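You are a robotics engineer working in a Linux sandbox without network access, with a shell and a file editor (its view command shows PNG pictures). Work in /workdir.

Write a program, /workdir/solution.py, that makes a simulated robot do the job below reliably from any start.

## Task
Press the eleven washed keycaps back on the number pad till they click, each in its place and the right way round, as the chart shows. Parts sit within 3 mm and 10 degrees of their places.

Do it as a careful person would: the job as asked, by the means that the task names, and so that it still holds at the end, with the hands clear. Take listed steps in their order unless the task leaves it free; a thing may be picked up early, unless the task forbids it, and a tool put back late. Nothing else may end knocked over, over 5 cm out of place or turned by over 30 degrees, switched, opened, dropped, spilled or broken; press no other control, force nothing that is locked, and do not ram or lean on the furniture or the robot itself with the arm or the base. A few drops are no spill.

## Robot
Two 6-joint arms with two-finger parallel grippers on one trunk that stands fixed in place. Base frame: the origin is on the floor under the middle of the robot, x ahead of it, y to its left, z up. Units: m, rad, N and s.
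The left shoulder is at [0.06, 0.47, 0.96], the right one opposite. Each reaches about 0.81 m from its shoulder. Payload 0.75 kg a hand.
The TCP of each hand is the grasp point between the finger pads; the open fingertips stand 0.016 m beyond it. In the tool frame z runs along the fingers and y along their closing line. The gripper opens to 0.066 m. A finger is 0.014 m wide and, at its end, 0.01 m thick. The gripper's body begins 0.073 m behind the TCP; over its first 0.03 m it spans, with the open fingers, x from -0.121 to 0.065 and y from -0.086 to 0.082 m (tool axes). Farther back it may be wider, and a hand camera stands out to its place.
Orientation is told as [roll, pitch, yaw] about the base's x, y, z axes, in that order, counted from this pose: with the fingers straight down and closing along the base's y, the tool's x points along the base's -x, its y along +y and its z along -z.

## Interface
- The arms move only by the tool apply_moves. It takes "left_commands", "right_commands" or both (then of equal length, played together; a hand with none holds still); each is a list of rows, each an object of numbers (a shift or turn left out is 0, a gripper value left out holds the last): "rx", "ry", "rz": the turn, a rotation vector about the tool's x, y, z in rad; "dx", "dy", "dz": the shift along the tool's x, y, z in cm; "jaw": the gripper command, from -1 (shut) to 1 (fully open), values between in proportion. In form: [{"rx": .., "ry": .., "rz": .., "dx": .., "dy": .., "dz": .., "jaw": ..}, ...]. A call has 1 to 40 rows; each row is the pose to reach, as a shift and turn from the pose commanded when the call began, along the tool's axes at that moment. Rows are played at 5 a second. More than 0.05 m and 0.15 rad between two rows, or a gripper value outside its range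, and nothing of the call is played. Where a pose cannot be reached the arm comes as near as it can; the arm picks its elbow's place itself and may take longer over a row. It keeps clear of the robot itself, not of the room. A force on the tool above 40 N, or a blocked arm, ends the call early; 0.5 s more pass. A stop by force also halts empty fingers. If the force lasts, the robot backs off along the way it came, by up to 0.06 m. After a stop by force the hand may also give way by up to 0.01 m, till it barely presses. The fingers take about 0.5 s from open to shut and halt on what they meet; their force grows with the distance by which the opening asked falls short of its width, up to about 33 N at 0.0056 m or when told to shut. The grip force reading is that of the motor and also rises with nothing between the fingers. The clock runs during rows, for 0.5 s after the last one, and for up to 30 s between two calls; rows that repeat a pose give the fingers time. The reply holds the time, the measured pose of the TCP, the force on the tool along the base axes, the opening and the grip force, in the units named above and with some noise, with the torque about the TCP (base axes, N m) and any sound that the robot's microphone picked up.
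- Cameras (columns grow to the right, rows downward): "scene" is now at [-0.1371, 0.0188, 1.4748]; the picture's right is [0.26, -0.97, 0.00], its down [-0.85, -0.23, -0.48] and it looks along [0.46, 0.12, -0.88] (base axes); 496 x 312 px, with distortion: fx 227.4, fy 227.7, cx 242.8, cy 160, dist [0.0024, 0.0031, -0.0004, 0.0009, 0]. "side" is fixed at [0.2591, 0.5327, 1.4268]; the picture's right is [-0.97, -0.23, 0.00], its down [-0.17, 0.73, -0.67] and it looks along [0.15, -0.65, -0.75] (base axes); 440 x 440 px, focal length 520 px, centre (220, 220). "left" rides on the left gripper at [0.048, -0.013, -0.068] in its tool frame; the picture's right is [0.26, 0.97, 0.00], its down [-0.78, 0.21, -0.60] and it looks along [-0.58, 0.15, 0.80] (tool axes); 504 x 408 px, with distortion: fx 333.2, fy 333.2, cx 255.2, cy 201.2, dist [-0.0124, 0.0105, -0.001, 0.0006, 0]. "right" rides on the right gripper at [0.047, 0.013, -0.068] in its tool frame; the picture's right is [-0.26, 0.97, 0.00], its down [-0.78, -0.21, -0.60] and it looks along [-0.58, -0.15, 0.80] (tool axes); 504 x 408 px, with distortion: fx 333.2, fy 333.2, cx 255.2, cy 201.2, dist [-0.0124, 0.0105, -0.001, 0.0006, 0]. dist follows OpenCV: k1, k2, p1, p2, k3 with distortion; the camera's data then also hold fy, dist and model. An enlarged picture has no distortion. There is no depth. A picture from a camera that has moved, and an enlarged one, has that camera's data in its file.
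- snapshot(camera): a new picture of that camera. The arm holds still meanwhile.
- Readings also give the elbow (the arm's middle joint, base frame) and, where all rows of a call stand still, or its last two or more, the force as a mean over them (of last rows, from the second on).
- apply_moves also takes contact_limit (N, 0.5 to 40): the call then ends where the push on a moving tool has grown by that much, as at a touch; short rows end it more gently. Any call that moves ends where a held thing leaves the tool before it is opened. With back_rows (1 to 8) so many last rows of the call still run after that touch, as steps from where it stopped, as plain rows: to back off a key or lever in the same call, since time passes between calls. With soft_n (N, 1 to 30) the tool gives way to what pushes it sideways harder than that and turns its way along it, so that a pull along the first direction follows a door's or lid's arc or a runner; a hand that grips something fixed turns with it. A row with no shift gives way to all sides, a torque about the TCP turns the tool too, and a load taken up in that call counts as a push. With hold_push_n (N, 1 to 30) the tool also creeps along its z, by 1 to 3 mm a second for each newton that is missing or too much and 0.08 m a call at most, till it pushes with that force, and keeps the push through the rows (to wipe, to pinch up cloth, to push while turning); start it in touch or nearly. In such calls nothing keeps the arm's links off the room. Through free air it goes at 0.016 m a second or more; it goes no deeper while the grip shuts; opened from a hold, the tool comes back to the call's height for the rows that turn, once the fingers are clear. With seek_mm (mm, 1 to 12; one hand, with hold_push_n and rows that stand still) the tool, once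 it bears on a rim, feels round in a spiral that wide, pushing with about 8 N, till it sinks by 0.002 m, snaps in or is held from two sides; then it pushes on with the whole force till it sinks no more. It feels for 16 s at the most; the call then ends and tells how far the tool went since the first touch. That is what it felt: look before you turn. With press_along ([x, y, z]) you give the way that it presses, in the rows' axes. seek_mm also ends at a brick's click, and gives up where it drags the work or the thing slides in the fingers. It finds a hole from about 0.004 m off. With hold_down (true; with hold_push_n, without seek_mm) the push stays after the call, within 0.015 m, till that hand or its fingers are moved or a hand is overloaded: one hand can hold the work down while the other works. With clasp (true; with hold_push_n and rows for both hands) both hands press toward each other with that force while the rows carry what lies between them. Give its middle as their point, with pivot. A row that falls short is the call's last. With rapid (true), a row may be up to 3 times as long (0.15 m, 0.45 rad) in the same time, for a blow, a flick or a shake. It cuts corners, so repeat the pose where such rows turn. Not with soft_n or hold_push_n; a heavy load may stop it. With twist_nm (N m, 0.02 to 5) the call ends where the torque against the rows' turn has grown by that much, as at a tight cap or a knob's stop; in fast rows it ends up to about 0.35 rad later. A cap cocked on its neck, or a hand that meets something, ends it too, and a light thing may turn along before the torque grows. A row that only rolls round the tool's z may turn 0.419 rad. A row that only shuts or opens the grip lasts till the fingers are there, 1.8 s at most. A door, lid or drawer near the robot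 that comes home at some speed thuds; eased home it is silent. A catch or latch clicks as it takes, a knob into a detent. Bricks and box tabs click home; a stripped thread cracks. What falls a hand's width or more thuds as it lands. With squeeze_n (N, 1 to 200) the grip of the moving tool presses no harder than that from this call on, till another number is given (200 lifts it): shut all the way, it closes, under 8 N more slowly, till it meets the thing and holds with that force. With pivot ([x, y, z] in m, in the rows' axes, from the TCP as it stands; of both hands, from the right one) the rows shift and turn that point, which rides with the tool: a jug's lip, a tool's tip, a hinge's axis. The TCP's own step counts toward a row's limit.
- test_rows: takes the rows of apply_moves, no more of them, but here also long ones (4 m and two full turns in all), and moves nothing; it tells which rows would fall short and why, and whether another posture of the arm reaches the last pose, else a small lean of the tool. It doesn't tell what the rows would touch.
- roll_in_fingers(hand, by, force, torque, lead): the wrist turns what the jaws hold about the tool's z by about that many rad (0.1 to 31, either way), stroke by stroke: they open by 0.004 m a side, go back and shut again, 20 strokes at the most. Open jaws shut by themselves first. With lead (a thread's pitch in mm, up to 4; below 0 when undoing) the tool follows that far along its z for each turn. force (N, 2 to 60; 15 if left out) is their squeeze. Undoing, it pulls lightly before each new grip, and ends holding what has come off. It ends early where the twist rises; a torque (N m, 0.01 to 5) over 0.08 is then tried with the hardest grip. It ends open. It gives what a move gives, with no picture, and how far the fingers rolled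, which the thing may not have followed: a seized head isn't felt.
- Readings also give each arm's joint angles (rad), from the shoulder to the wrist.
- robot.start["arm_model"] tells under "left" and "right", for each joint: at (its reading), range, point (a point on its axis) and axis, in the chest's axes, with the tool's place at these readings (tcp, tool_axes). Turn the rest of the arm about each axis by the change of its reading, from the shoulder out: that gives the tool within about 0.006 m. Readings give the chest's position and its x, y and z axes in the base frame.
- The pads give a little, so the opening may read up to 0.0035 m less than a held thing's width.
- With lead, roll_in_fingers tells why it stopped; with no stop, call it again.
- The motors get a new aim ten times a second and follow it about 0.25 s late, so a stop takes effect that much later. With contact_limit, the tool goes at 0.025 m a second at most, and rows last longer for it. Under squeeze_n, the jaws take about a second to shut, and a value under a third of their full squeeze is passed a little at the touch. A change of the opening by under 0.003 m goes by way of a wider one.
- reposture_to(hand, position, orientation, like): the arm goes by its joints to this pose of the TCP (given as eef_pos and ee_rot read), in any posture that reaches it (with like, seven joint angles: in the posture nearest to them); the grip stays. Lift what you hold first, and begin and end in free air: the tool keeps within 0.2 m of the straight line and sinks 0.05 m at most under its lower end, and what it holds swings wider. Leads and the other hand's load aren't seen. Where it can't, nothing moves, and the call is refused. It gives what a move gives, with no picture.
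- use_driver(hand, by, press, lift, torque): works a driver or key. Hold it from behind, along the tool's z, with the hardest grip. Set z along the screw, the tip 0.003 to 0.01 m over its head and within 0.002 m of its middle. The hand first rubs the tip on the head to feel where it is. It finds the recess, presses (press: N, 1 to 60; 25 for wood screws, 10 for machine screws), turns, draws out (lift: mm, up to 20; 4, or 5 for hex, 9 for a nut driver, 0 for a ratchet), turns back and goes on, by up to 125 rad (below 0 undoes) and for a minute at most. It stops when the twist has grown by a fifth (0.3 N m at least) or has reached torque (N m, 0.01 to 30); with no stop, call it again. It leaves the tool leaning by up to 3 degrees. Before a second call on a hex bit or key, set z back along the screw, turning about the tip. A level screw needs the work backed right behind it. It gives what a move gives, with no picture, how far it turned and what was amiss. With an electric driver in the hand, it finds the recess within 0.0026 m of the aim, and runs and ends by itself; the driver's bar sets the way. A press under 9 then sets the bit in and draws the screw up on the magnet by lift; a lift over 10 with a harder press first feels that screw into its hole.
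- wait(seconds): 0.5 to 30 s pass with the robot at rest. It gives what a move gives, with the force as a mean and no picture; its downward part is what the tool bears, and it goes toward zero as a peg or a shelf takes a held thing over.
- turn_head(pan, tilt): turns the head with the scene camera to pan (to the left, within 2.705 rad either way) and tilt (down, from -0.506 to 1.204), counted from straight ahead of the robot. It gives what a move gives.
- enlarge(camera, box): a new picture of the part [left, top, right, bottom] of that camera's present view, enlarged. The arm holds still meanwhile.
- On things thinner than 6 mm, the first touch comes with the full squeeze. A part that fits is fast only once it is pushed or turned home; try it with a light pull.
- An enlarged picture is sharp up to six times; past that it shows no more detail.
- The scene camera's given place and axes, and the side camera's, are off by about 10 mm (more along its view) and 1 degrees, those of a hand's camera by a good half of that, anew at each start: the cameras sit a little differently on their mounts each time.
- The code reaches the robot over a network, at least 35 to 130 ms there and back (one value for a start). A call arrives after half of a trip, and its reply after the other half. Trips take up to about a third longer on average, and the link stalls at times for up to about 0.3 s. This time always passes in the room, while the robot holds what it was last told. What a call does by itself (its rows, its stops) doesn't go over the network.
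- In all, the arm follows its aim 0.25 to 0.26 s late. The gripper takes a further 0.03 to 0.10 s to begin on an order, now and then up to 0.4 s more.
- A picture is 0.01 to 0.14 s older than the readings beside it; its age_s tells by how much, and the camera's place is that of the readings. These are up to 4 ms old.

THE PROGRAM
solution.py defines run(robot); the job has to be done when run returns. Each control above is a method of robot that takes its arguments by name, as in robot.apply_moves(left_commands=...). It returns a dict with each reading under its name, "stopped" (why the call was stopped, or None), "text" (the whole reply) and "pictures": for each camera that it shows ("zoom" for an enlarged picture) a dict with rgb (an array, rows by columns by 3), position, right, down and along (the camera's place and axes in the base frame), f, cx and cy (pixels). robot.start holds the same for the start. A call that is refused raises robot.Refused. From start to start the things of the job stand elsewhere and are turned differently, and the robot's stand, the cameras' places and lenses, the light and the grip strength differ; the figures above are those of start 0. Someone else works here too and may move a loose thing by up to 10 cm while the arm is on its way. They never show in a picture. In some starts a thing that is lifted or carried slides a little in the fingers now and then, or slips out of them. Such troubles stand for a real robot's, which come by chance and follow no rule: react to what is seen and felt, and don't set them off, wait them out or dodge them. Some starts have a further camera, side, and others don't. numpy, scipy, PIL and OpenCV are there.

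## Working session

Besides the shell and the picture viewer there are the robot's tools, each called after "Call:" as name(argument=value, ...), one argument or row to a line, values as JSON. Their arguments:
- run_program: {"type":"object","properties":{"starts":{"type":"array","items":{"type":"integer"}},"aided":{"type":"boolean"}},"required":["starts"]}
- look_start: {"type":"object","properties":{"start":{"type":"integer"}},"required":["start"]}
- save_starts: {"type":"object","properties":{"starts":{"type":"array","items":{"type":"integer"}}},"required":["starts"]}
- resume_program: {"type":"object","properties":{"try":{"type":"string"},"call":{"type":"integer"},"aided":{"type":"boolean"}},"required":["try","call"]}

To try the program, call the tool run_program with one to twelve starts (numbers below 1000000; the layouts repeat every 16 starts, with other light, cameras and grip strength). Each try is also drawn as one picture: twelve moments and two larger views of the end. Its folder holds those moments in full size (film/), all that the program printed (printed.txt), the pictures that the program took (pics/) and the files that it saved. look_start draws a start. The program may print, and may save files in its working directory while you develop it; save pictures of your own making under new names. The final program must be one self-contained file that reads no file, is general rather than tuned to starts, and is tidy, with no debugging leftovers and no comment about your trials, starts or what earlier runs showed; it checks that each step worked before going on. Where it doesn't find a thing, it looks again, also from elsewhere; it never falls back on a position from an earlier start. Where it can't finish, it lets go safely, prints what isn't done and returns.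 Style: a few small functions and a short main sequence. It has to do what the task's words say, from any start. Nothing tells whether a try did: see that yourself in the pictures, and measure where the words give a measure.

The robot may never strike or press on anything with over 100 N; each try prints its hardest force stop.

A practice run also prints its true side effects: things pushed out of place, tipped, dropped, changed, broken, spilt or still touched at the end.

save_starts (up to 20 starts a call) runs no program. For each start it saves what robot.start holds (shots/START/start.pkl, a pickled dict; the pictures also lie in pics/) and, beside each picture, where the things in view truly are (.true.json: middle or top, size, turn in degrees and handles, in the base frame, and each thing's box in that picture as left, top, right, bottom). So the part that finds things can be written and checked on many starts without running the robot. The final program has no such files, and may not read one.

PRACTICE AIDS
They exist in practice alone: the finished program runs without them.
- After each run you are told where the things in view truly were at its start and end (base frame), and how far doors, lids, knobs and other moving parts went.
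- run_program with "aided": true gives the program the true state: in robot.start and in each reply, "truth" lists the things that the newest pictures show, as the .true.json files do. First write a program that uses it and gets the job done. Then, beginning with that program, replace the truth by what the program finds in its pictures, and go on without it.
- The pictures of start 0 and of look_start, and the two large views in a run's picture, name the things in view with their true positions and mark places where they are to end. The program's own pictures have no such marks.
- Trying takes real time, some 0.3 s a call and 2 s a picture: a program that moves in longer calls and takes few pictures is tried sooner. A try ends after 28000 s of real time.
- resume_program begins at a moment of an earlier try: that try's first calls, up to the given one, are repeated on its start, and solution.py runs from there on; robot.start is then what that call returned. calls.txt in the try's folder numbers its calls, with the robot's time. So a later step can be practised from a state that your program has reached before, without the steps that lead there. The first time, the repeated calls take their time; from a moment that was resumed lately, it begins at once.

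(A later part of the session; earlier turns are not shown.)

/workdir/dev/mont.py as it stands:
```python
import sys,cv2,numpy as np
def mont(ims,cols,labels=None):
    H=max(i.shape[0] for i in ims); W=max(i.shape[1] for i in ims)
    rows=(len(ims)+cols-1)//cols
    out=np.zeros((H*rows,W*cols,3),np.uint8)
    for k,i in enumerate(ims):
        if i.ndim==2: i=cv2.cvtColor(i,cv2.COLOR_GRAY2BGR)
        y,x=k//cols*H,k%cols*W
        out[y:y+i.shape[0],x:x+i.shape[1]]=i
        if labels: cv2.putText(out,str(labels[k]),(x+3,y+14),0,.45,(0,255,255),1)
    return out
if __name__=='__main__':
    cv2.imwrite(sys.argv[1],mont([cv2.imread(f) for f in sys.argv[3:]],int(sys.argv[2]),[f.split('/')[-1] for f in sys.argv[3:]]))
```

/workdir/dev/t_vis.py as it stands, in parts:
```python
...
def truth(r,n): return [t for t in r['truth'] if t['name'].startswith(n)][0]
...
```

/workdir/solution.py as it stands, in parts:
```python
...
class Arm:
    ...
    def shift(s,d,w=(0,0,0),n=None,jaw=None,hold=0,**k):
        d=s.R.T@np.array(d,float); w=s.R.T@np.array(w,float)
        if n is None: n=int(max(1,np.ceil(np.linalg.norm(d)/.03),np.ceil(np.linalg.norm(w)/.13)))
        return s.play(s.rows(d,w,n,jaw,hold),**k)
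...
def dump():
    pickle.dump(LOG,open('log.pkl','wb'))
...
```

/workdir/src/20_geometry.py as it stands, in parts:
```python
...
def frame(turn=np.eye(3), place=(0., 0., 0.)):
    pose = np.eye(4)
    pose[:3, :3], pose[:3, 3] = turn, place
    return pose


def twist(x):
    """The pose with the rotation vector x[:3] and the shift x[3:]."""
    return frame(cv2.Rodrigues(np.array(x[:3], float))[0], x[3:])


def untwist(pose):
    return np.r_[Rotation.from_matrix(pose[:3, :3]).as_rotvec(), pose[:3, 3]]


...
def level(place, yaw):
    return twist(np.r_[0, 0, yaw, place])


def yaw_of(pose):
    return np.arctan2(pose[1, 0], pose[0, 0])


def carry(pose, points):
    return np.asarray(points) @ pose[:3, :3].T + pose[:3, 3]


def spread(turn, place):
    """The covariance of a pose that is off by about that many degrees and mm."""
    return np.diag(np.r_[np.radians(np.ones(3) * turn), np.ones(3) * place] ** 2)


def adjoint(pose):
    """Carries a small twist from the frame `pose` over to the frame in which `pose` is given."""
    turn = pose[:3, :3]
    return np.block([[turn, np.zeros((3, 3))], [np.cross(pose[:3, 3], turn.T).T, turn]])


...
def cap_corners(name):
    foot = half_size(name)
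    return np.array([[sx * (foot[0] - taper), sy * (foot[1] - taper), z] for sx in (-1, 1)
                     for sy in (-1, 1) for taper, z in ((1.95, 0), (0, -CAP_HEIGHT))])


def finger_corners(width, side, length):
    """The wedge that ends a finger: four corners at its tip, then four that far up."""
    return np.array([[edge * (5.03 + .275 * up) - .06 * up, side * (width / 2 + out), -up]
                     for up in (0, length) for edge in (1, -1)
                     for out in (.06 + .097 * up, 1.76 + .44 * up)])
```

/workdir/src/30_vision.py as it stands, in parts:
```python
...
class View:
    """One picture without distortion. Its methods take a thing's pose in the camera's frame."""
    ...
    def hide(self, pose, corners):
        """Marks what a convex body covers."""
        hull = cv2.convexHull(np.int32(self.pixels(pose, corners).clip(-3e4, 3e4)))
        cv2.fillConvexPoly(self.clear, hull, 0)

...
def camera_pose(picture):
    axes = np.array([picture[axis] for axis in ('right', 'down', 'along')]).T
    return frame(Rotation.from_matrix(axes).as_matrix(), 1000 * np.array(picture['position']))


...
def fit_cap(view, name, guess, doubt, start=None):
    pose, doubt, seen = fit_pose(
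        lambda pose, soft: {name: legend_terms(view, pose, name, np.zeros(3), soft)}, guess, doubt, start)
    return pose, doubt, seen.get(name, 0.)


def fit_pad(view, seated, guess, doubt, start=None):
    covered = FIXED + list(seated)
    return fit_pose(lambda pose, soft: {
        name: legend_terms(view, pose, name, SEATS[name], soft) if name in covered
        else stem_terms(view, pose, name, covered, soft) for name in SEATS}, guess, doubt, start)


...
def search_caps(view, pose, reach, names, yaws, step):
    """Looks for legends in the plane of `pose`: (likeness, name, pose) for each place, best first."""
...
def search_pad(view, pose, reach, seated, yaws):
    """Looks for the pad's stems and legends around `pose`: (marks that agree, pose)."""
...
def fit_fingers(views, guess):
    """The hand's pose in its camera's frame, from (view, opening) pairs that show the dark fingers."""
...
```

```bash
cd /workdir; cat > src/40_arm.py <<'E'
# ---------------------------------------------------------------- arms

JOINTS = [0, 1, 3, 4, 5, 6]
DOWN = np.diag([-1., 1., -1.])
FINGERTIPS = shift(2.7, 0, 16)
# How far a joint's command must lead its angle to turn it down or up (rad), and its stiffness (N mm/rad).
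LEADS = np.array([[-5.5, 5.5], [-35, -7], [-15, -3.5], [-3, 3], [-2.5, 2.5], [-7, 7]]) / 1000
STIFFNESS = np.array([43, 265, 227, 10, 37, 10]) * 1000.


class Setback(Exception):
    """A step did not work out."""


class Arm:
    """One arm with its hand camera. Poses are those of the fingertips as they truly stand."""

    def __init__(self, robot, side):
        self.robot, self.side = robot, side
        start, model = robot.start, robot.start['arm_model'][side]
        chest = frame(np.array(start['chest axes']).T, 1000 * np.array(start['chest position']))
        axes = np.array(model['axis'])[JOINTS] @ chest[:3, :3].T
        self.axes = axes / norm(axes, axis=1)[:, None]
        self.points = carry(chest, 1000 * np.array(model['point'])[JOINTS])
        self.rest, self.limits = np.array(model['at'])[JOINTS], np.array(model['range'])[JOINTS]
        self.rest_pose = chest @ frame(Rotation.from_matrix(np.array(model['tool_axes']).T).as_matrix(),
                                       1000 * np.array(model['tcp']))
        self.take(start)
        self.mount = inv(self.read) @ camera_pose(start['pictures'][side])
        self.in_camera = inv(self.mount) @ FINGERTIPS
        self.errors = np.zeros(12)
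        self.command, self.leads = self.angles - LEADS.mean(1) * 0, LEADS.copy()
        self.holding = None

    def take(self, reply):
        """Notes the readings of a reply."""
        turn = Rotation.from_euler('xyz', reply[self.side + '_ee_rot']).as_matrix() @ DOWN
        self.read = frame(turn, 1000 * np.array(reply[self.side + '_eef_pos']))
        self.angles = self.solve(self.read, np.array(reply[self.side + '_joint angles'])[JOINTS], 1e-5)[0]
        self.width = 1000 * reply[self.side + '_width']
        self.force = np.array(reply[self.side + '_ft_force'])
        self.reply = reply

    def chain(self, angles):
        """The TCP's pose at these joint angles, and each joint's twist about the base's origin."""
        pose, twists = np.eye(4), []
        for axis, point, angle in zip(self.axes, self.points, angles - self.rest):
            twists.append(np.r_[pose[:3, :3] @ axis, pose[:3, :3] @ point + pose[:3, 3]])
            turn = cv2.Rodrigues(axis * angle)[0]
            pose = pose @ frame(turn, point - turn @ point)
        twists = np.array(twists)
        return pose @ self.rest_pose, np.c_[twists[:, :3], np.cross(twists[:, 3:], twists[:, :3])].T

    def solve(self, goal, angles, damping=1e-7):
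        """Joint angles near `angles` that put the TCP at `goal`, and how far they miss it."""
        scale = np.array([1, 1, 1, .005, .005, .005])
        for _ in range(25):
            pose, twists = self.chain(angles)
            miss = untwist(inv(pose) @ goal) * scale
            if norm(miss) < 2e-5:
                break
            jacobian = scale[:, None] * (adjoint(inv(pose)) @ twists)
            step = np.linalg.solve(jacobian.T @ jacobian + damping * np.eye(6), jacobian.T @ miss)
            angles = angles + step * min(1, .6 / np.abs(step).max())
            angles[2] = max(angles[2], self.limits[2, 0])
        return angles, 200 * norm(miss)

    def truly(self, read):
        """Where the fingertips stand when the TCP reads so, in about the present posture."""
        bend = inv(self.chain(self.angles)[0]) @ self.chain(self.angles + self.errors[:6])[0]
        return read @ bend @ FINGERTIPS @ twist(self.errors[6:])

    @property
    def pose(self):
        return self.truly(self.read)

    def posture(self, pose, near=None):
        """The joint readings that put the fingertips at `pose`, or None if it is out of reach."""
        goal = pose @ inv(FINGERTIPS @ twist(self.errors[6:]))
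        if near is None:
            near = self.rest.copy()
            out, now = goal[:3, 3] - self.points[0], self.rest_pose[:3, 3] - self.points[0]
            swing = np.arctan2(out[1], out[0]) - np.arctan2(now[1], now[0])
            near[0] += swing * self.axes[0, 2]
            near[5] += (yaw_of(goal) - yaw_of(self.rest_pose) - swing) * np.sign(self.axes[5, 2])
        angles, miss = self.solve(goal, near + self.errors[:6])
        angles = angles - self.errors[:6]
        angles[5] = (angles[5] + np.pi) % (2 * np.pi) - np.pi
        inside = (angles > self.limits[:, 0] + .02).all() and (angles < self.limits[:, 1] - .02).all()
        return angles if miss < .1 and inside else None

    def play(self, path, width=None, **options):
        """Commands a list of joint angles, one a row."""
        for first in range(0, len(path), 20):
            base, rows = inv(self.chain(self.command)[0]), []
            for angles in path[first:first + 20]:
                step = untwist(base @ self.chain(angles)[0]) * (1, 1, 1, .1, .1, .1)
                rows.append(dict(zip(('rx', 'ry', 'rz', 'dx', 'dy', 'dz'), map(float, step))))
                if width is not None:
                    rows[-1]['jaw'] = float(np.clip(2 * width / OPEN - 1, -1, 1))
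            self.take(self.robot.apply_moves(**{self.side + '_commands': rows}, **options))
            self.command = angles
            if self.reply['stopped']:
                self.command = self.angles + self.leads.mean(1)
                return False
        return True

    def line(self, goal, pace):
        """Joint angles that take the commanded TCP straight to that of `goal`, `pace` mm a row."""
        here, there = self.chain(self.command)[0], self.chain(goal)[0]
        turn = norm(untwist(inv(here) @ there)[:3])
        count = int(max(norm(there[:3, 3] - here[:3, 3]) / pace, max(turn, *np.abs(goal - self.command)) / .11)) + 1
        path = []
        for part in np.arange(1, count) / count:
            angles = self.command + part * (goal - self.command)
            pose = frame(self.chain(angles)[0][:3, :3], here[:3, 3] + part * (there - here)[:3, 3])
            straight, miss = self.solve(pose, angles)
            path.append(straight if miss < 1 else angles)
        return path + [goal]

    def move(self, pose, pace=25, width=None, **options):
        """Goes to a pose, leading each joint by what its friction and load take."""
        angles = self.posture(pose, self.angles if norm(untwist(inv(self.pose) @ pose)[:3]) < .5 else None)
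        if angles is None:
            raise Setback('out of reach')
        before, way = self.angles, angles - self.angles
        sense = (way > 0).astype(int)
        goal = angles + self.leads[range(6), sense]
        idle = np.abs(way) < np.array([.3, .3, .4, 1, 1, 5]) / 1000
        goal[idle] = self.command[idle]
        if not self.play(self.line(goal, pace) + [goal], width, **options):
            raise Setback(self.reply['stopped'])
        moved = ~idle & ((self.angles - before) * np.sign(way) > 5e-4)
        self.leads[moved] += .6 * (angles - self.angles)[moved, None]
        stuck = ~idle & ~moved
        self.leads[stuck, sense[stuck]] += (angles - self.angles)[stuck]

    def miss(self, pose):
        return pose[:3, 3] - self.pose[:3, 3], norm(untwist(inv(self.pose) @ pose)[:3])

    def settle(self, pose, within=.4, tries=8, **options):
        """Moves until the readings show the fingertips at the pose."""
        for _ in range(tries):
            self.move(pose, **options)
            off, turn = self.miss(pose)
            if norm(off * (1, 1, .7)) < within and turn < .02:
                break

    def grip(self, width, **options):
        self.play([self.command] * 2, width, **options)

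    def look(self, points=None, zoom=6):
        """A picture of these points of the room, or of all that the camera sees."""
        whole = self.robot.start['pictures'][self.side]
        size = np.array(whole['rgb'].shape[1::-1])
        box = np.r_[0, 0, size]
        if points is not None:
            seen = carry(self.in_camera @ inv(self.pose), points)
            pixels = ((whole['cx'], whole['cy']) + whole['f'] * seen[:, :2] / np.maximum(seen[:, 2:], 1)).clip(0, size)
            half = size / 2 * np.clip((np.ptp(pixels, axis=0) / size).max(), 1 / zoom, 1)
            middle = np.clip((pixels.min(0) + pixels.max(0)) / 2, half, size - half)
            box = np.r_[middle - half, middle + half]
        view = View(self.robot.enlarge(camera=self.side, box=[round(edge) for edge in box])['pictures']['zoom'])
        self.read = view.read @ inv(self.mount)
        for side in (1, -1):
            view.hide(self.in_camera, finger_corners(self.width - .8, side, 55) + (0, 0, .4))
        return view

    def camera(self, view):
        """Where the camera truly stood for a picture that has just been taken."""
        return self.truly(view.read @ inv(self.mount)) @ inv(self.in_camera)


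E
cat > src/50_world.py <<'E'
# ---------------------------------------------------------------- what is where

class World:
    """A Kalman filter over the arms' errors, the bench's height and the places of the things on it."""

    def __init__(self, arms, bench):
        self.arms = arms
        self.slots = {name: slice(25 + 3 * n, 28 + 3 * n) for n, name in enumerate(['pad'] + CAPS)}
        self.state = np.zeros(25 + 3 * len(self.slots))
        self.state[24] = bench
        errors = np.r_[np.radians([1.5, 1, 1, 2.5, 2, 2.5, .4, .4, .4]), 1, .5, .5]
        self.doubt = np.diag(np.r_[errors, errors, 30, np.ones(3 * len(self.slots))] ** 2)
        self.last = {}
        for n, arm in enumerate(arms):
            arm.errors = self.state[12 * n:12 * n + 12]
            self.last[arm] = arm.angles
        self.known, self.seated = set(), set()

    @property
    def bench(self):
        return self.state[24]

    def pose(self, name):
        yaw, x, y = self.state[self.slots[name]]
        return level((x, y, self.bench + (PAD_HEIGHT if name == 'pad' else CAP_HEIGHT)), yaw)

    def put(self, name, pose):
        """Starts afresh with a thing at about this pose."""
        slot = self.slots[name]
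        self.state[slot] = yaw_of(pose), *pose[:2, 3]
        self.doubt[slot], self.doubt[:, slot] = 0, 0
        self.doubt[slot, slot] = np.diag([.2, 15, 15]) ** 2
        self.known.add(name)

    def expect(self, arm, view, name):
        """A thing's pose in the camera's frame, its covariance, and how it depends on the state."""
        first = 12 * self.arms.index(arm)
        joints = range(first, first + 6)
        self.doubt[joints, joints] += (.002 * np.abs(arm.angles - self.last[arm]).max()) ** 2
        self.last[arm] = arm.angles
        pose, camera = self.pose(name), arm.camera(view)
        effect = np.zeros((6, len(self.state)))
        effect[:, joints] = -adjoint(inv(pose)) @ arm.chain(arm.angles + arm.errors[:6])[1]
        effect[:, first + 6:first + 12] = -adjoint(inv(pose) @ camera @ arm.in_camera)
        effect[5, 24] = 1
        effect[2:5, self.slots[name]] = np.block([[1, np.zeros(2)], [np.zeros((2, 1)), pose[:2, :2].T]])
        return inv(camera) @ pose, effect @ self.doubt @ effect.T + spread(.2, .3), effect

    def learn(self, expected, pose, doubt):
        guess, prior, effect = expected
        gain = self.doubt @ effect.T @ inv(prior)
        self.state += gain @ untwist(inv(guess) @ pose)
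        self.doubt -= gain @ (prior - doubt) @ gain.T


def surprise(expected, pose):
    """By how many standard deviations a pose differs from the expected one."""
    change = untwist(inv(expected[0]) @ pose)
    return np.sqrt(change @ np.linalg.solve(expected[1], change))


E
cat > dev/hooks.py <<'E'
# ---- development only
import pickle,time,traceback
np.set_printoptions(precision=2,suppress=True,linewidth=220)
NAMES=dict(zip('0123456789.','zero one two three four five six seven eight nine point'.split()),pad='number')
class Spy:
    def __init__(s,robot):
        s.robot=robot; s.start=robot.start; s.Refused=robot.Refused; s.log=[]; s.truth={}; s.note(robot.start)
    def note(s,r):
        for t in r.get('truth') or []: s.truth[t['name'].split()[0]]=t
    def __getattr__(s,name):
        def call(**k):
            r=getattr(s.robot,name)(**k); s.note(r); s.log.append((name,k,r)); return r
        return call
    def true(s,name):
        t=s.truth[NAMES[name]]; T=level(np.array(t['centre'])*[1e3,1e3,0]+[0,0,t['foot_top_z'][1]*1e3],np.radians(t['yaw']))
        return T@shift(-9.5,-3,0) if name=='pad' else T
    def save(s):
        pickle.dump((s.start,s.log),open('log.pkl','wb'))
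def run(robot):
    spy=Spy(robot)
    try: main(spy)
    except Exception: traceback.print_exc(); print(traceback.format_exc())
    finally: spy.save(); print('calls',len(spy.log),'pictures',sum(n=='enlarge' for n,_,_ in spy.log),'cpu',round(time.process_time()))
E
cat > dev/x1.py <<'E'
def hand(place,yaw,lean=0):
    return level(place,yaw)@frame(DOWN)@twist([0,lean,0,0,0,0])
def box_points(pose,x,y,mid=(0,0)):
    return carry(pose,[[mid[0]+a*x,mid[1]+b*y,0] for a in (-1,1) for b in (-1,1)])
def see_pad(w,arm,zoom=6):
    v=arm.look(box_points(w.pose('pad'),50,58,(9.5,0)),zoom)
    if arm.holding: v.hide(arm.in_camera@arm.held,cap_corners(arm.holding)*1.05)
    e=w.expect(arm,v,'pad'); sc,p0=search_pad(v,e[0],30,w.seated,np.radians(np.arange(-12,13,2)))
    if norm(untwist(inv(e[0])@p0)[3:])<1.5 or sc<2: p0=None
    p,C,l=fit_pad(v,w.seated,e[0],e[1],p0); d=untwist(inv(e[0])@p)
    print(' pad',len(l),round(min(l.values(),default=0),2),'sc %.1f surprise %.1f'%(sc,surprise(e,p)),np.degrees(d[:3]),d[3:],'sd',np.sqrt(np.diag(C))[3:])
    w.learn(e,p,C); return arm.camera(v)@p
def see_cap(w,arm,name):
    v=arm.look(box_points(w.pose(name),18,18)); e=w.expect(arm,v,name)
    F=search_caps(v,e[0],20,[name],np.radians(np.arange(-10,11,5)),.45)
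    p,C,l=fit_cap(v,name,e[0],e[1],F[0][2] if F else None); d=untwist(inv(e[0])@p)
    print(' cap',name,round(l,3),'surprise %.1f'%surprise(e,p),np.degrees(d[:3]),d[3:],'sd',np.sqrt(np.diag(C))[3:])
    w.learn(e,p,C); return arm.camera(v)@p
def see_held(arm,doubt):
    g=arm.in_camera@arm.held; v=arm.look(box_points(arm.pose@arm.held,11,11))
    p,C,l=fit_cap(v,arm.holding,g,doubt); d=untwist(inv(g)@p); arm.held=inv(arm.in_camera)@p
    print(' held',round(l,3),np.degrees(d[:3]),d[3:],'sd',np.sqrt(np.diag(C))[3:],'in hand',arm.held[:3,3],'w',arm.width)
def settle(arm,pose,within=.4,**k):
    out=[]
    for i in range(8):
        arm.move(pose,**k); off,turn=arm.miss(pose); out.append(str(off.round(1)))
        if norm(off*(1,1,.7))<within and turn<.02: break
    print(' settle',*out,'leads',(arm.leads[:,1]*1e3).round(1))
def prepare(robot,sides):
    arms=[Arm(robot,s) for s in ('left','right')]; w=World(arms,740); w.put('pad',robot.true('pad'))
    for n in CAPS:
        if NAMES[n] in robot.truth: w.put(n,robot.true(n))
    for a,sg in zip(arms,(1,-1)): a.move(hand((280,sg*400,1020),0))
    for a,sg in zip(arms,(1,-1)):
        if a.side not in sides: continue
        P=w.pose('pad')[:3,3]
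        a.move(hand((P[0]-90,P[1]+sg*130,900),0)); V=[(a.look(),a.width)]; a.grip(44); V.append((a.look(),a.width))
        g=a.in_camera; a.in_camera,c=fit_fingers(V,g); print('fingers',untwist(inv(g)@a.in_camera),c); a.grip(66)
        for yaw,d,h in ((0,60,80),(-sg*1.5,60,80),(-sg*.7,25,35),(sg*1.2,25,35),(0,25,35)):
            for lean in (0,.2,-.2,.4,-.4):
                T=hand(P+[-d*np.cos(yaw),-d*np.sin(yaw),h],yaw,lean)
                if a.posture(T) is not None: a.move(T); see_pad(w,a); break
        print('errors',np.degrees(a.errors[:9]),a.errors[9:],w.bench)
        a.move(hand((280,sg*400,900),0))
    return arms,w
def pick(w,a,name,k,depth,lean=0,squeeze=200):
    G=hand((0,0,-depth),k*np.pi/2,lean)
    a.move(shift(0,0,45)@w.pose(name)@G,width=40); C=see_cap(w,a,name)
    settle(a,shift(0,0,depth+4)@C@G,1); C=see_cap(w,a,name)
    settle(a,C@G,.5); C=see_cap(w,a,name); a.held=inv(a.pose)@C; a.holding=name; print(' before',a.held[:3,3])
    a.grip(0,squeeze_n=squeeze); print(' grip',a.width,a.reply[a.side+'_finger_force'],a.force); see_held(a,spread(3,1.5))
    a.move(shift(0,0,40)@a.pose); see_held(a,spread(3,1.5))
def sound(r): return [l for l in r['text'].split('\n') if any(x in l.lower() for x in ('click','sound','heard','thud','micro'))]
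def main(robot):
    (L,R),w=prepare(robot,['right']); a=R
    for name in '47':
        k=round((0-yaw_of(w.pose('pad')))/(np.pi/2))
        pick(w,a,name,k,4)
        a.move(w.pose('pad')@shift(*SEATS[name])@shift(0,0,22)@inv(a.held)); P=see_pad(w,a); see_held(a,spread(1,.5))
        settle(a,P@shift(*SEATS[name])@shift(0,0,7)@inv(a.held)); P=see_pad(w,a); see_held(a,spread(1,.5))
        S=P@shift(*SEATS[name]); settle(a,S@shift(0,0,6)@inv(a.held),.3)
        J=adjoint(inv(frame(place=a.pose[:3,3])))@a.chain(a.angles)[1]; dn=np.linalg.solve(J,[0,0,0,0,0,-1.])
        for i in range(22):
            if i==0:
                s=(dn>0).astype(int); g=a.angles+a.leads[range(6),s]; g[np.abs(dn)<3e-4]=a.command[np.abs(dn)<3e-4]
            else: g=a.command+dn*.9
            a.play([g]*2); e=untwist(inv(S)@a.pose@a.held); print('  down',i,np.degrees(e[:3]).round(1),e[3:].round(1),a.force,a.width,sound(a.reply))
            if sound(a.reply) or a.force[2]>25: break
        print(a.reply['text']); see_pad(w,a); see_held(a,spread(3,2))
        a.grip(17.5); a.holding=None; a.leads=LEADS.copy(); a.move(shift(0,0,40)@a.pose); a.grip(44); w.seated.add(name); see_pad(w,a); print(robot.truth[NAMES[name]])
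E
cat > dev/build.sh <<'E'
#!/bin/sh
# build.sh extra files...
cd /workdir; cat src/[1-5]*.py dev/hooks.py "$@" > solution.py
E
chmod +x dev/build.sh; dev/build.sh dev/x1.py; python3 -c "import solution"
```

```text
(no output)
```

Call:
run_program(
  starts=[9],
  aided=true,
)

```text
start 9: the program ran to its end; ended at 62 s after 42 calls; force stops 0; side effects: none; picture: runs/010_start9/film.png
truly, at the start (base frame, m): number pad middle [0.368, 0.03, 0.754], turned -90.0 degrees; nine keycap middle [0.306, 0.118, 0.746], turned -149.0 degrees; eight keycap middle [0.49, 0.197, 0.746], turned -55.0 degrees; seven keycap middle [0.264, 0.011, 0.746], turned 56.0 degrees; six keycap middle [0.319, -0.103, 0.746], turned -154.0 degrees; five keycap middle [0.248, 0.079, 0.746], turned 17.0 degrees; four keycap middle [0.321, -0.062, 0.746], turned -103.0 degrees; three keycap middle [0.363, 0.175, 0.746], turned 174.0 degrees; two keycap middle [0.266, -0.055, 0.746], turned 112.0 degrees; one keycap middle [0.464, 0.02, 0.746], turned -24.0 degrees; point keycap middle [0.502, 0.145, 0.746], turned -73.0 degrees; zero keycap middle [0.524, -0.103, 0.746], turned -149.0 degrees; small gold heatsink middle [0.418, 0.29, 0.747], turned -82.0 degrees; new memory stick middle [0.28, 0.38, 0.763], turned -90.0 degrees; new memory stick middle [0.32, 0.38, 0.763], turned -90.0 degrees; new clock cell middle [0.383, 0.364, 0.758], turned -90.0 degrees
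truly, at the end (base frame, m): number pad middle [0.368, 0.03, 0.754], turned -90.0 degrees; nine keycap middle [0.306, 0.118, 0.746], turned -149.0 degrees; eight keycap middle [0.49, 0.197, 0.746], turned -55.0 degrees; seven keycap middle [0.264, 0.011, 0.746], turned 56.0 degrees; six keycap middle [0.319, -0.105, 0.746], turned -154.0 degrees; five keycap middle [0.248, 0.079, 0.746], turned 17.0 degrees; four keycap middle [0.327, -0.05, 0.746], turned -93.0 degrees; three keycap middle [0.363, 0.175, 0.746], turned 174.0 degrees; two keycap middle [0.266, -0.055, 0.746], turned 112.0 degrees; one keycap middle [0.464, 0.02, 0.746], turned -24.0 degrees; point keycap middle [0.502, 0.145, 0.746], turned -73.0 degrees; zero keycap middle [0.524, -0.103, 0.746], turned -149.0 degrees; new memory stick middle [0.28, 0.38, 0.763], turned -90.0 degrees; new memory stick middle [0.32, 0.38, 0.763], turned -90.0 degrees; red graphics card middle [0.44, 0.423, 0.786], turned -90.0 degrees; new clock cell middle [0.383, 0.364, 0.758], turned -90.0 degrees
fingers [ 0.    0.    0.    0.51 -2.1   2.86] 0.22257921
 pad 17 0.98 sc 11.1 surprise 1.4 [ 3.09 -0.67 -2.42] [-0.03  3.28  2.81] sd [0.07 0.13 0.25]
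 pad 17 0.98 sc 11.7 surprise 1.4 [-0.55 -0.01 -0.02] [-3.99  1.96  0.3 ] sd [0.09 0.04 0.16]
 pad 17 0.96 sc 12.1 surprise 0.6 [ 0.08  0.04 -0.03] [-0.2  -0.33 -0.33] sd [0.04 0.08 0.17]
 pad 17 0.97 sc 12.0 surprise 0.5 [ 0.19 -0.14  0.  ] [0.45 0.52 0.07] sd [0.07 0.07 0.18]
 pad 17 0.97 sc 12.2 surprise 0.7 [0.06 0.11 0.02] [-0.61 -0.05 -0.2 ] sd [0.06 0.07 0.15]
errors [-0.69 -0.15  0.25  2.94  0.39 -2.91  0.26  0.32 -0.07] [ 0.19 -0.02  0.02] 739.6525348529602
 cap 4 0.996 surprise 0.4 [-0.    0.01 -0.56] [-2.44 -4.25  0.39] sd [0.07 0.25 0.75]
 settle [ 0.5 -1.3 -1. ] [-1.7  0.6 -0.4] [ 1.   0.2 -0.7] [0.9 2.7 0.3] [ 1.1 -1.1  0.7] [ 0.   1.6 -0.9] [-1.4 -3.1 -2.1] [-0.6  1.6  0.4] leads [ 5.7  9.3 10.3  7.6 -1.6  7.2]
 cap 4 0.993 surprise 0.7 [ 0.   -0.   -0.02] [ 0.28 -0.26  0.1 ] sd [0.07 0.24 0.49]
 settle [-0.2 -1.2  0.7] [ 0.1  1.6 -0.8] [ 0.1 -1.8  1.7] [-0.7  0.8 -0.1] [-0.6 -0.5 -0.2] [ 0.9  0.1 -0.3] [-0.3  0.1  1. ] [ 0.1 -0.9 -1.2] leads [ 5.5  5.6 16.6  4.9  1.8  7.7]
 cap 4 0.984 surprise 0.7 [ 0.01 -0.01  0.01] [-0.2  -0.15 -0.06] sd [0.07 0.23 0.42]
 before [-0.43 -0.47 -2.52]
 grip 0.3 25.7 [1.6 3.3 0. ]
 held 0.0 [-0.  0. -0.] [0. 0. 0.] sd [1.5 1.5 1.5] in hand [-0.43 -0.47 -2.52] w 0.3
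 held 0.0 [ 0. -0.  0.] [0. 0. 0.] sd [1.5 1.5 1.5] in hand [-0.43 -0.47 -2.52] w 0.3
Traceback (most recent call last):
  File "solution.py", line 673, in run
    try: main(spy)
         ~~~~^^^^^
  File "solution.py", line 734, in main
    a.move(w.pose('pad')@shift(*SEATS[name])@shift(0,0,22)@inv(a.held)); P=see_pad(w,a); see_held(a,spread(1,.5))
    ~~~~~~^^^^^^^^^^^^^^^^^^^^^^^^^^^^^^^^^^^^^^^^^^^^^^^^^^^^^^^^^^^^^
  File "solution.py", line 543, in move
    raise Setback('out of reach')
<run_path>.Setback: out of reach
Traceback (most recent call last):
  File "solution.py", line 673, in run
    try: main(spy)
         ~~~~^^^^^
  File "solution.py", line 734, in main
    a.move(w.pose('pad')@shift(*SEATS[name])@shift(0,0,22)@inv(a.held)); P=see_pad(w,a); see_held(a,spread(1,.5))
    ~~~~~~^^^^^^^^^^^^^^^^^^^^^^^^^^^^^^^^^^^^^^^^^^^^^^^^^^^^^^^^^^^^^
  File "solution.py", line 543, in move
    raise Setback('out of reach')
<run_path>.Setback: out of reach

calls 42 pictures 12 cpu 6
```

```bash
cd /workdir; ls runs/010_start9/pics | head -40; python3 dev/mont.py out/m.png 3 $(ls runs/010_start9/pics/*.png | tail -6); tail -8 runs/010_start9/calls.txt | cut -c1-300; python3 - <<'E'
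import pickle
st,L=pickle.load(open('runs/010_start9/log.pkl','rb'))
for n,k,r in L[-5:]:
    if n=='apply_moves': print(r['text'][:900]); print('--')
E
```

```text
000_left.json
000_left.png
000_right.json
000_right.png
000_scene.json
000_scene.png
000_side.json
000_side.png
005_zoom.json
005_zoom.png
007_zoom.json
007_zoom.png
011_zoom.json
011_zoom.png
014_zoom.json
014_zoom.png
016_zoom.json
016_zoom.png
019_zoom.json
019_zoom.png
021_zoom.json
021_zoom.png
025_zoom.json
025_zoom.png
036_zoom.json
036_zoom.png
046_zoom.json
046_zoom.png
049_zoom.json
049_zoom.png
051_zoom.json
051_zoom.png
35 56.7 s apply_moves
36 57.8 s apply_moves
37 58.8 s apply_moves
38 58.9 s enlarge
39 60.1 s apply_moves
40 60.2 s enlarge
41 61.6 s apply_moves
42 61.7 s enlarge
t: 60.1
left_eef_pos: [0.2812, 0.4028, 1.041]
left_ee_rot: [-0.024, -0.031, 0.004]
left_ft_force: [0.6, -1.1, 0.2]
left_mean force: [0.69, -0.11, -0.16]
left_torque: [0.03, 0.02, 0.01]
left_width: 0.066
left_finger_force: 0.1
left_joint angles: [0.283, -0.447, 0.0, 2.068, 0.014, 1.484, 0.283]
left_elbow: [-0.0148, 0.4887, 1.2555]
right_eef_pos: [0.3238, -0.0564, 0.77]
right_ee_rot: [0.009, -0.054, -0.237]
right_ft_force: [1.6, 3.3, 0.0]
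right_mean force: [2.7, 4.08, -1.07]
right_torque: [-0.06, 0.0, -0.03]
right_width: 0.0003
right_finger_force: 25.7
right_joint angles: [1.023, 0.721, 0.0, 1.478, -0.061, 0.916, 1.295]
right_elbow: [0.1864, -0.2623, 1.1462]
right joints allow a turn about the tool's z of: [1.745, -4.363]
chest position: [0.0001, -0.0001, 0.96]
chest axes: [[1.0, 0.0, 0.0], [0.0, 1.0, 0.0], [0.0, 0.0, 1.0]]
head pan, tilt: [0.241, 0.904]
--
t: 61.6
left_eef_pos: [0.2812, 0.4028, 1.041]
left_ee_rot: [-0.024, -0.031, 0.004]
left_ft_force: [1.0, -0.9, -0.2]
left_torque: [0.02, -0.01, 0.04]
left_width: 0.066
left_finger_force: 0.0
left_joint angles: [0.283, -0.447, 0.0, 2.068, 0.016, 1.484, 0.283]
left_elbow: [-0.0148, 0.4887, 1.2555]
right_eef_pos: [0.3238, -0.0584, 0.811]
right_ee_rot: [0.01, -0.051, -0.248]
right_ft_force: [-0.7, -0.4, -3.2]
right_torque: [0.02, -0.05, -0.02]
right_width: 0.0003
right_finger_force: 25.9
right_joint angles: [1.019, 0.639, 0.0, 1.473, -0.054, 1.005, 1.293]
right_elbow: [0.1789, -0.2781, 1.168]
right joints allow a turn about the tool's z of: [1.745, -4.363]
chest position: [0.0001, -0.0001, 0.96]
chest axes: [[1.0, 0.0, 0.0], [0.0, 1.0, 0.0], [0.0, 0.0, 1.0]]
head pan, tilt: [0.241, 0.904]
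--
```

View /workdir/out/m.png

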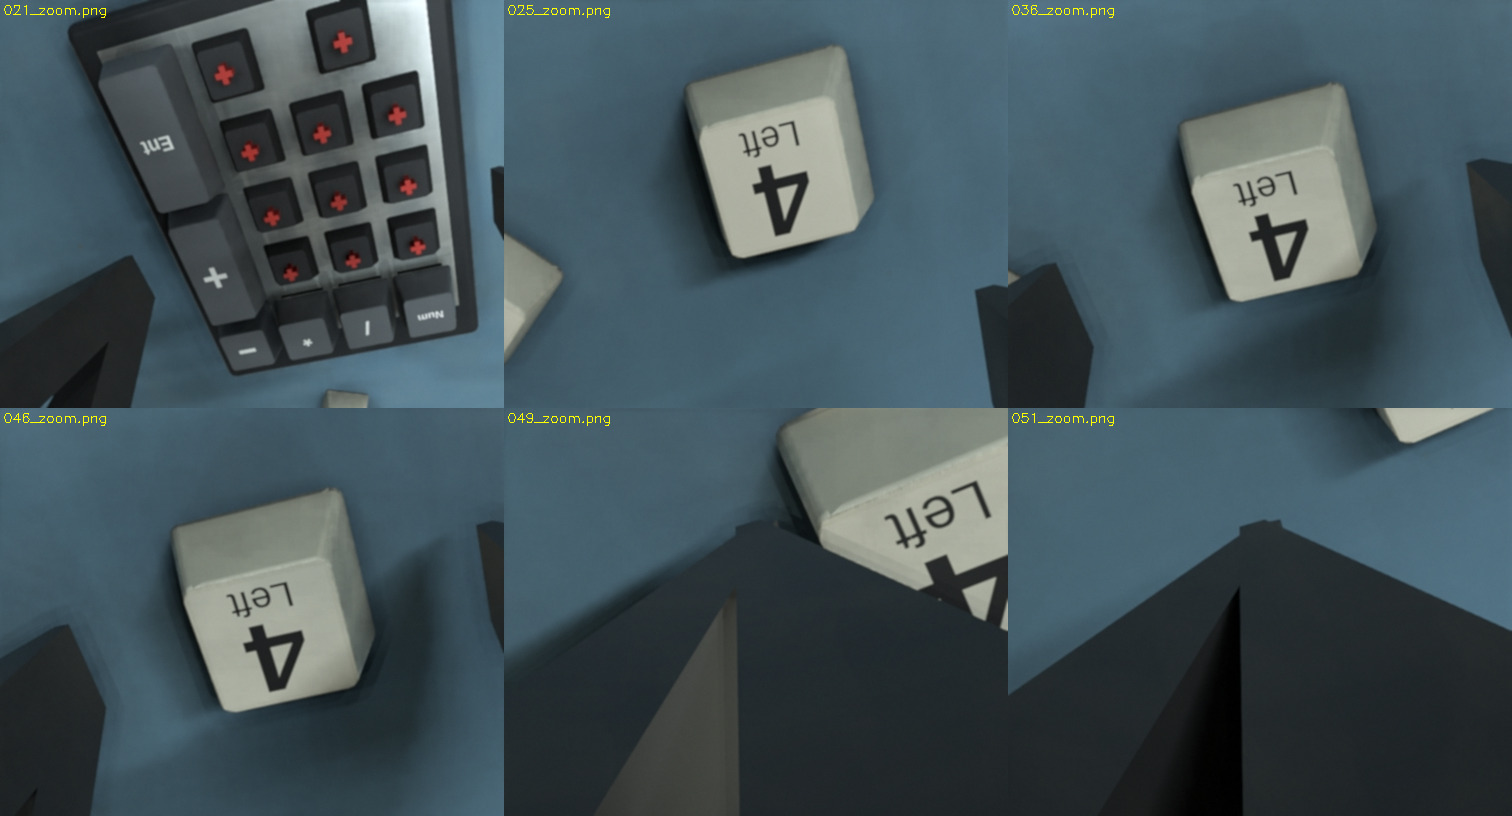

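```bash
cd /workdir; cat > dev/replay.py <<'E'
import pickle,sys
class Refused(Exception): pass
class Done(BaseException): pass
class Fake:
    Refused=Refused
    def __init__(s,run,check=False):
        s.start,s.log=pickle.load(open(f'runs/{run}/log.pkl','rb')); s.i=0
    def __getattr__(s,name):
        def call(**k):
            if s.i>=len(s.log): raise Done
            n,kk,r=s.log[s.i]; s.i+=1
            if n!=name: print('DIVERGED at',s.i,n,name); raise Done
            return r
        return call
E
cat > dev/a6.py <<'E'
import sys,glob; sys.path.insert(0,'dev')
from replay import *
for f in sorted(glob.glob('src/[1-5]*.py')): exec(open(f).read())
np.set_printoptions(precision=1,suppress=True,linewidth=220,sign=' ',floatmode='fixed')
F=Fake(sys.argv[1]); a=Arm(F,sys.argv[2]); T=a.chain(a.command)[0]; c=a.command; 
for i,(n,k,r) in enumerate(F.log):
    if a.side+'_commands' not in k: continue
    row=k[a.side+'_commands'][-1]; T=T@twist(np.array([row[x] for x in ('rx','ry','rz','dx','dy','dz')])*[1,1,1,10,10,10]); q0=a.angles; c0=c; p0=a.read[:3,3]
    a.take(r); c=a.solve(T,a.angles)[0]
    if int(sys.argv[3])<=i<int(sys.argv[4]): print(i,len(k[a.side+'_commands']),'dc',(c-c0)*1e3,'dq',(a.angles-q0)*1e3,'lead',(c-a.angles)*1e3,'dp',a.read[:3,3]-p0)
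E
python3 dev/a6.py 010_start9 right 0 100
```

```text
1 14 dc [-759.6 -770.7  979.0   -6.4 -270.2 -754.7] dq [-761.9 -759.3  971.2    4.0 -273.7 -756.2] lead [  2.2 -11.4   7.9 -10.4   3.5   1.5] dp [   7.9 -316.3  -31.8]
2 15 dc [ 761.1  798.6 -474.0   -6.9 -283.9  764.3] dq [ 757.8  771.2 -447.1  -15.0 -284.4  758.2] lead [  5.5  15.9 -19.0  -2.2   4.0   7.6] dp [  -8.4  307.5 -128.2]
4 2 dc [ 0.0  0.0 -0.0 -0.0  0.0  0.0] dq [ 0.3  1.2 -1.9  0.0  0.7  0.2] lead [  5.3  14.7 -17.1  -2.3   3.3   7.4] dp [ 0.1  0.4  0.0]
6 2 dc [ 0.0  0.0 -0.0  0.0  0.0  0.0] dq [ 0.3  1.8 -3.2  0.5  0.5  0.1] lead [  5.0  12.9 -13.9  -2.8   2.8   7.3] dp [ 0.2  0.8  0.1]
7 9 dc [  65.4  542.4 -772.1   18.2  235.2   65.6] dq [  66.7  552.5 -779.6   10.8  235.9   64.8] lead [ 3.7  2.8 -6.5  4.6  2.1  8.2] dp [ 28.8 131.7 -54.9]
9 16 dc [ -137.9  -148.9   227.5   -67.8  -118.0 -1646.3] dq [ -130.8  -126.0   212.7   -59.0  -111.2 -1632.9] lead [ -3.4 -20.1   8.4  -4.2  -4.7  -5.2] dp [ 63.2 -59.0   7.6]
11 10 dc [  72.9  216.0 -208.6   20.0   17.9  921.2] dq [  65.1  197.5 -203.8    9.3   20.1  911.1] lead [ 4.4 -1.5  3.5  6.5 -6.8  4.9] dp [-18.1  43.6 -50.8]
13 19 dc [ -49.2   56.0  -97.9  159.6  -80.5 1823.0] dq [ -38.8   52.9  -92.7  162.3  -83.0 1821.5] lead [-6.0  1.6 -1.6  3.9 -4.3  6.4] dp [ 9.9 32.7 -0.6]
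15 13 dc [   69.9   -33.3    -6.5  -182.0   129.1 -1117.3] dq [   56.5    -1.9   -22.6  -175.6   132.6 -1109.4] lead [  7.4 -29.8  14.6  -2.5  -7.8  -1.5] dp [-10.4 -18.1   5.3]
17 20 dc [ -771.8 -1298.0  1669.2    22.1  -363.0  -759.7] dq [ -764.2 -1326.0  1689.9    36.1  -387.8  -774.1] lead [ -0.2  -1.7  -6.1 -16.6  17.1  12.9] dp [ -65.9 -442.3   92.6]
18 16 dc [ 709.3  977.7 -932.0  -35.2  -12.5  950.2] dq [ 705.0  969.1 -933.6  -50.6    5.1  955.2] lead [ 4.1  6.9 -4.5 -1.2 -0.6  7.9] dp [  43.5  338.8 -111.2]
20 3 dc [  6.9  66.1  21.4  24.3 -86.5  12.7] dq [  5.6  63.4   5.5  22.8 -81.2  15.2] lead [ 5.4  9.6 11.4  0.2 -5.9  5.4] dp [ -4.3   6.5 -32.4]
21 2 dc [-11.4 -28.5   3.3 -16.0  -3.2 -18.4] dq [ -1.4  -0.8   3.9 -12.5  -4.7  -8.8] lead [ -4.6 -18.1  10.7  -3.3  -4.4  -4.2] dp [ 2.1 -1.7 -0.5]
22 2 dc [ 11.5   0.0   0.9  18.2   0.0   0.0] dq [ 0.5 -4.8  8.4 13.4 -5.3 -0.4] lead [  6.4 -13.3   3.2   1.5   1.0  -3.8] dp [-2.7  0.2  0.2]
23 2 dc [  0.3  28.0 -15.6 -16.6  11.4  -0.0] dq [  1.7   3.0  -1.9 -13.0  10.1  -1.4] lead [  5.0  11.8 -10.5  -2.1   2.3  -2.4] dp [ 0.2 -2.2 -0.9]
24 2 dc [-12.2   1.1  -3.0  18.0 -15.0   0.0] dq [-1.0  2.8 -3.9 15.4 -9.5  0.7] lead [-6.1 10.0 -9.5  0.5 -3.2 -3.1] dp [-0.3  3.4 -0.5]
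25 2 dc [ -0.2 -28.6  -0.6 -18.0  14.3  -0.0] dq [ -0.3  -1.2  -4.3 -12.8  16.7  -1.9] lead [ -6.1 -17.4  -5.8  -4.8  -5.6  -1.2] dp [ 1.2 -2.4  1.7]
26 2 dc [ -0.0   0.0  13.5  16.4 -19.3  -0.0] dq [ -1.0  -1.9  -1.1  10.2 -18.3  -1.2] lead [ -5.1 -15.4   8.8   1.3  -6.7   0.0] dp [ 1.2  4.4  1.2]
27 2 dc [ 11.3  28.1   4.4 -16.5  15.2  14.9] dq [  0.5   4.2   2.0 -12.1  13.0   9.0] lead [ 5.7  8.5 11.3 -3.0 -4.5  5.9] dp [-0.6 -4.4 -2.5]
29 2 dc [  0.7  13.7   4.3  17.3 -34.0  -0.0] dq [ -0.0  13.4   7.1  11.5 -34.0   2.9] lead [ 6.5  8.7  8.5  2.8 -4.5  3.0] dp [-1.0  2.3 -8.3]
30 2 dc [  0.7 -28.4 -17.0 -16.2  17.1 -15.1] dq [  1.3  -2.0  -2.5 -11.0  18.0  -6.1] lead [  5.9 -17.7  -6.1  -2.4  -5.3  -6.0] dp [-0.1 -2.5  1.6]
31 2 dc [-12.9  28.8  16.4  17.1 -17.3   0.0] dq [ -0.6   5.0   0.5  12.3 -18.9   1.1] lead [-6.4  6.1  9.8  2.4 -3.7 -7.1] dp [-0.2  3.1 -2.6]
32 2 dc [ -0.0 -30.2   0.0 -17.0  17.7  -0.0] dq [ -0.0  -3.5  -0.7 -11.9  12.5  -0.9] lead [ -6.4 -20.7  10.5  -2.7   1.5  -6.2] dp [ 0.9 -2.3  1.9]
33 2 dc [  0.0   0.0   0.2  16.9 -13.4  -0.0] dq [-0.1 -1.2  1.9  4.7 -6.7  1.1] lead [ -6.3 -19.5   8.9   9.4  -5.2  -7.3] dp [-0.2  1.1  0.1]
34 2 dc [  0.0  27.9 -16.7   0.7  14.2   0.0] dq [-0.7 -0.6  0.9  7.4  4.6 -1.2] lead [-5.6  9.0 -8.8  2.7  4.5 -6.0] dp [-1.3 -0.6  0.0]
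35 2 dc [ 12.5   1.5  -1.9 -17.1   0.0  -0.0] dq [  0.0   7.7 -10.0  -5.8   8.0  -2.5] lead [ 6.9  2.8 -0.7 -8.6 -3.5 -3.5] dp [ 1.2  0.1 -1.3]
36 2 dc [  0.8 -33.2  22.9  -0.0 -12.1   0.0] dq [ 3.2 -6.6  3.9 -4.2 -3.7 -1.3] lead [  4.5 -23.8  18.3  -4.4 -11.9  -2.2] dp [-0.5  1.0  2.3]
38 2 dc [ 0.0  0.0 -0.0  0.0  0.0 -0.0] dq [  0.4 -11.4   2.0  -1.4  -0.3   0.8] lead [  4.1 -12.4  16.3  -3.1 -11.6  -2.9] dp [ 0.8  1.3  5.1]
40 4 dc [-12.6 -87.9 -29.8   9.3 100.4  -0.0] dq [ -3.3 -82.0  -5.1   7.1  87.2  -0.4] lead [ -5.2 -18.3  -8.4  -0.8   1.7  -2.5] dp [ 0.0 -2.0 41.0]
```

```bash
cd /workdir; cat > dev/x2.py <<'E'
def main(robot):
    a=Arm(robot,'right')
    a.take(robot.reposture_to(hand='right',position=[.36,-.1,.86],orientation=[0,0,0]))
    def go(dz,n,hold=1):
        rows=[{'dz':dz/10*min(1,(i+1)/n)} for i in range(n+hold)]; a.take(robot.apply_moves(right_commands=rows)); return np.r_[a.read[:3,3],np.array(a.reply['right_ee_rot'])*1e3]
    for name,n in (('slow',38),('fast',6)):
        P=[]
        for i in range(6):
            go(-28,n); P.append(go(28,n))
        print(name,np.std(P,0),np.mean(P,0))
    for step,n,calls in ((.8,1,10),(.8,4,10),(2,4,8),(1.2,1,8),(.4,1,12)):
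        go(-40,4); P=[go(25,4)]+[go(step,n) for i in range(calls)]; go(15-step*calls,4); D=np.diff(P,axis=0); print(step,n,'sd',D[1:].std(0),'mean',D[1:].mean(0)); print(D[:,:3].T)
    go(-40,4); P=[go(25,4)]
    for i in range(8): a.take(robot.wait(seconds=3)); P.append(np.r_[a.read[:3,3],np.array(a.reply['right_ee_rot'])*1e3]); print(P[-1]-P[0],a.angles*1e3,a.reply['right_mean force'])
E
dev/build.sh dev/x2.py
```

```text
(no output)
```

Call:
run_program(
  starts=[9],
)

```text
start 9: the program ran to its end; ended at 239 s after 98 calls; force stops 0; side effects: none; picture: runs/011_start9/film.png
truly, at the start (base frame, m): number pad middle [0.368, 0.03, 0.754], turned -90.0 degrees; nine keycap middle [0.306, 0.118, 0.746], turned -149.0 degrees; eight keycap middle [0.49, 0.197, 0.746], turned -55.0 degrees; seven keycap middle [0.264, 0.011, 0.746], turned 56.0 degrees; six keycap middle [0.319, -0.103, 0.746], turned -154.0 degrees; five keycap middle [0.248, 0.079, 0.746], turned 17.0 degrees; four keycap middle [0.321, -0.062, 0.746], turned -103.0 degrees; three keycap middle [0.363, 0.175, 0.746], turned 174.0 degrees; two keycap middle [0.266, -0.055, 0.746], turned 112.0 degrees; one keycap middle [0.464, 0.02, 0.746], turned -24.0 degrees; point keycap middle [0.502, 0.145, 0.746], turned -73.0 degrees; zero keycap middle [0.524, -0.103, 0.746], turned -149.0 degrees; small gold heatsink middle [0.418, 0.29, 0.747], turned -82.0 degrees; new memory stick middle [0.28, 0.38, 0.763], turned -90.0 degrees; new memory stick middle [0.32, 0.38, 0.763], turned -90.0 degrees; new clock cell middle [0.383, 0.364, 0.758], turned -90.0 degrees
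truly, at the end (base frame, m): number pad middle [0.368, 0.03, 0.754], turned -90.0 degrees; nine keycap middle [0.306, 0.118, 0.746], turned -149.0 degrees; eight keycap middle [0.49, 0.197, 0.746], turned -55.0 degrees; seven keycap middle [0.264, 0.011, 0.746], turned 56.0 degrees; six keycap middle [0.319, -0.103, 0.746], turned -154.0 degrees; five keycap middle [0.248, 0.079, 0.746], turned 17.0 degrees; four keycap middle [0.321, -0.062, 0.746], turned -103.0 degrees; three keycap middle [0.363, 0.175, 0.746], turned 174.0 degrees; two keycap middle [0.266, -0.055, 0.746], turned 112.0 degrees; one keycap middle [0.464, 0.02, 0.746], turned -24.0 degrees; point keycap middle [0.502, 0.145, 0.746], turned -73.0 degrees; zero keycap middle [0.524, -0.103, 0.746], turned -149.0 degrees; key layout chart middle [0.635, 0.122, 0.873], turned -93.0 degrees; small gold heatsink middle [0.418, 0.29, 0.747], turned -82.0 degrees; new memory stick middle [0.28, 0.38, 0.763], turned -90.0 degrees; new memory stick middle [0.32, 0.38, 0.763], turned -90.0 degrees
slow [0.35 0.24 0.38 0.94 0.   0.94] [ 359.07 -100.95  856.08   -5.67    7.     -1.33]
fast [0.22 0.32 0.31 0.37 0.   0.  ] [ 359.3  -100.9   856.33   -5.17    7.      0.  ]
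0.8 1 sd [0.12 0.17 0.52 1.13 0.63 0.  ] mean [-0.07 -0.12 -0.86 -0.22  0.22  0.  ]
[[-0.1 -0.1 -0.1 -0.1 -0.1 -0.1  0.   0.1 -0.3  0.1]
 [-0.2 -0.1  0.  -0.4 -0.1  0.1 -0.2  0.  -0.4  0. ]
 [-1.7 -0.3 -1.  -0.7 -0.3 -1.3 -0.9 -1.1 -1.9 -0.2]]
0.8 4 sd [0.24 0.23 0.47 1.91 1.89 0.  ] mean [ 0.    0.   -0.8   0.11  0.    0.  ]
[[-0.2  0.   0.1 -0.3  0.1 -0.1  0.4 -0.3  0.3 -0.2]
 [-0.7  0.1  0.3 -0.1 -0.2 -0.1  0.2 -0.1  0.3 -0.4]
 [-3.2 -0.3 -0.4 -1.4 -0.8 -0.4 -0.8 -0.8 -0.5 -1.8]]
2 4 sd [0.16 0.3  0.44 1.28 1.28 0.  ] mean [-0.04 -0.09 -2.17 -0.29  0.29  0.  ]
[[-0.1 -0.3 -0.1  0.2  0.  -0.2  0.1  0. ]
 [-0.3 -0.1 -0.1 -0.1  0.2 -0.3  0.4 -0.6]
 [-2.4 -1.9 -1.6 -2.7 -2.1 -2.4 -1.7 -2.8]]
1.2 1 sd [0.13 0.28 0.41 1.07 1.07 0.  ] mean [-0.03  0.   -1.33  0.    0.    0.  ]
[[-0.1  0.  -0.1  0.1 -0.1 -0.2  0.2 -0.1]
 [-0.4  0.3 -0.5  0.2  0.   0.  -0.3  0.3]
 [-0.9 -2.1 -1.4 -0.8 -1.  -1.2 -1.1 -1.7]]
0.4 1 sd [0.12 0.19 0.32 1.03 1.03 0.  ] mean [-0.05 -0.04 -0.45 -0.18  0.18  0.  ]
[[-0.1 -0.1 -0.1 -0.3 -0.1  0.   0.   0.  -0.1  0.   0.2 -0.1]
 [-0.2 -0.1 -0.1 -0.2 -0.1 -0.2  0.1 -0.2  0.   0.   0.5 -0.1]
 [-0.2 -0.3 -1.1 -1.  -0.3 -0.4 -0.2 -0.3 -0.2 -0.2 -0.7 -0.2]]
[-0.3 -0.2 -1.3 -2.   2.   0. ] [ 888.18  523.4  1460.05    3.51 1169.68  886.39] [0.54, 0.59, 1.88]
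[-0.4 -0.8 -2.  -3.   4.   0. ] [ 887.16  523.99 1461.6     4.5  1169.58  884.97] [-0.09, -0.08, 1.5]
[-0.6 -1.1 -2.5 -5.   3.   0. ] [ 887.95  524.14 1463.18    2.29 1168.78  886.62] [-0.31, -0.3, 1.37]
[-0.9 -1.2 -3.2 -5.   3.   0. ] [ 888.3   524.28 1465.49    2.3  1166.33  886.96] [-0.47, -0.25, 1.23]
[-1.  -1.3 -3.6 -7.   5.   0. ] [ 888.21  526.16 1463.7     2.61 1169.04  886.73] [-0.53, -0.49, 0.93]
[-0.7 -1.5 -3.9 -7.   5.   0. ] [ 887.46  526.69 1463.89    2.6  1168.34  885.98] [-0.43, -0.38, 1.09]
[-0.8 -1.6 -4.2 -7.   5.   0. ] [ 887.49  526.67 1465.02    2.6  1167.23  886.01] [-0.5, -0.78, 0.91]
[-0.9 -1.9 -4.4 -9.   5.   0. ] [ 887.78  527.   1465.19    1.24 1168.27  886.84] [-0.63, -0.57, 0.67]
calls 98 pictures 0 cpu 1
```

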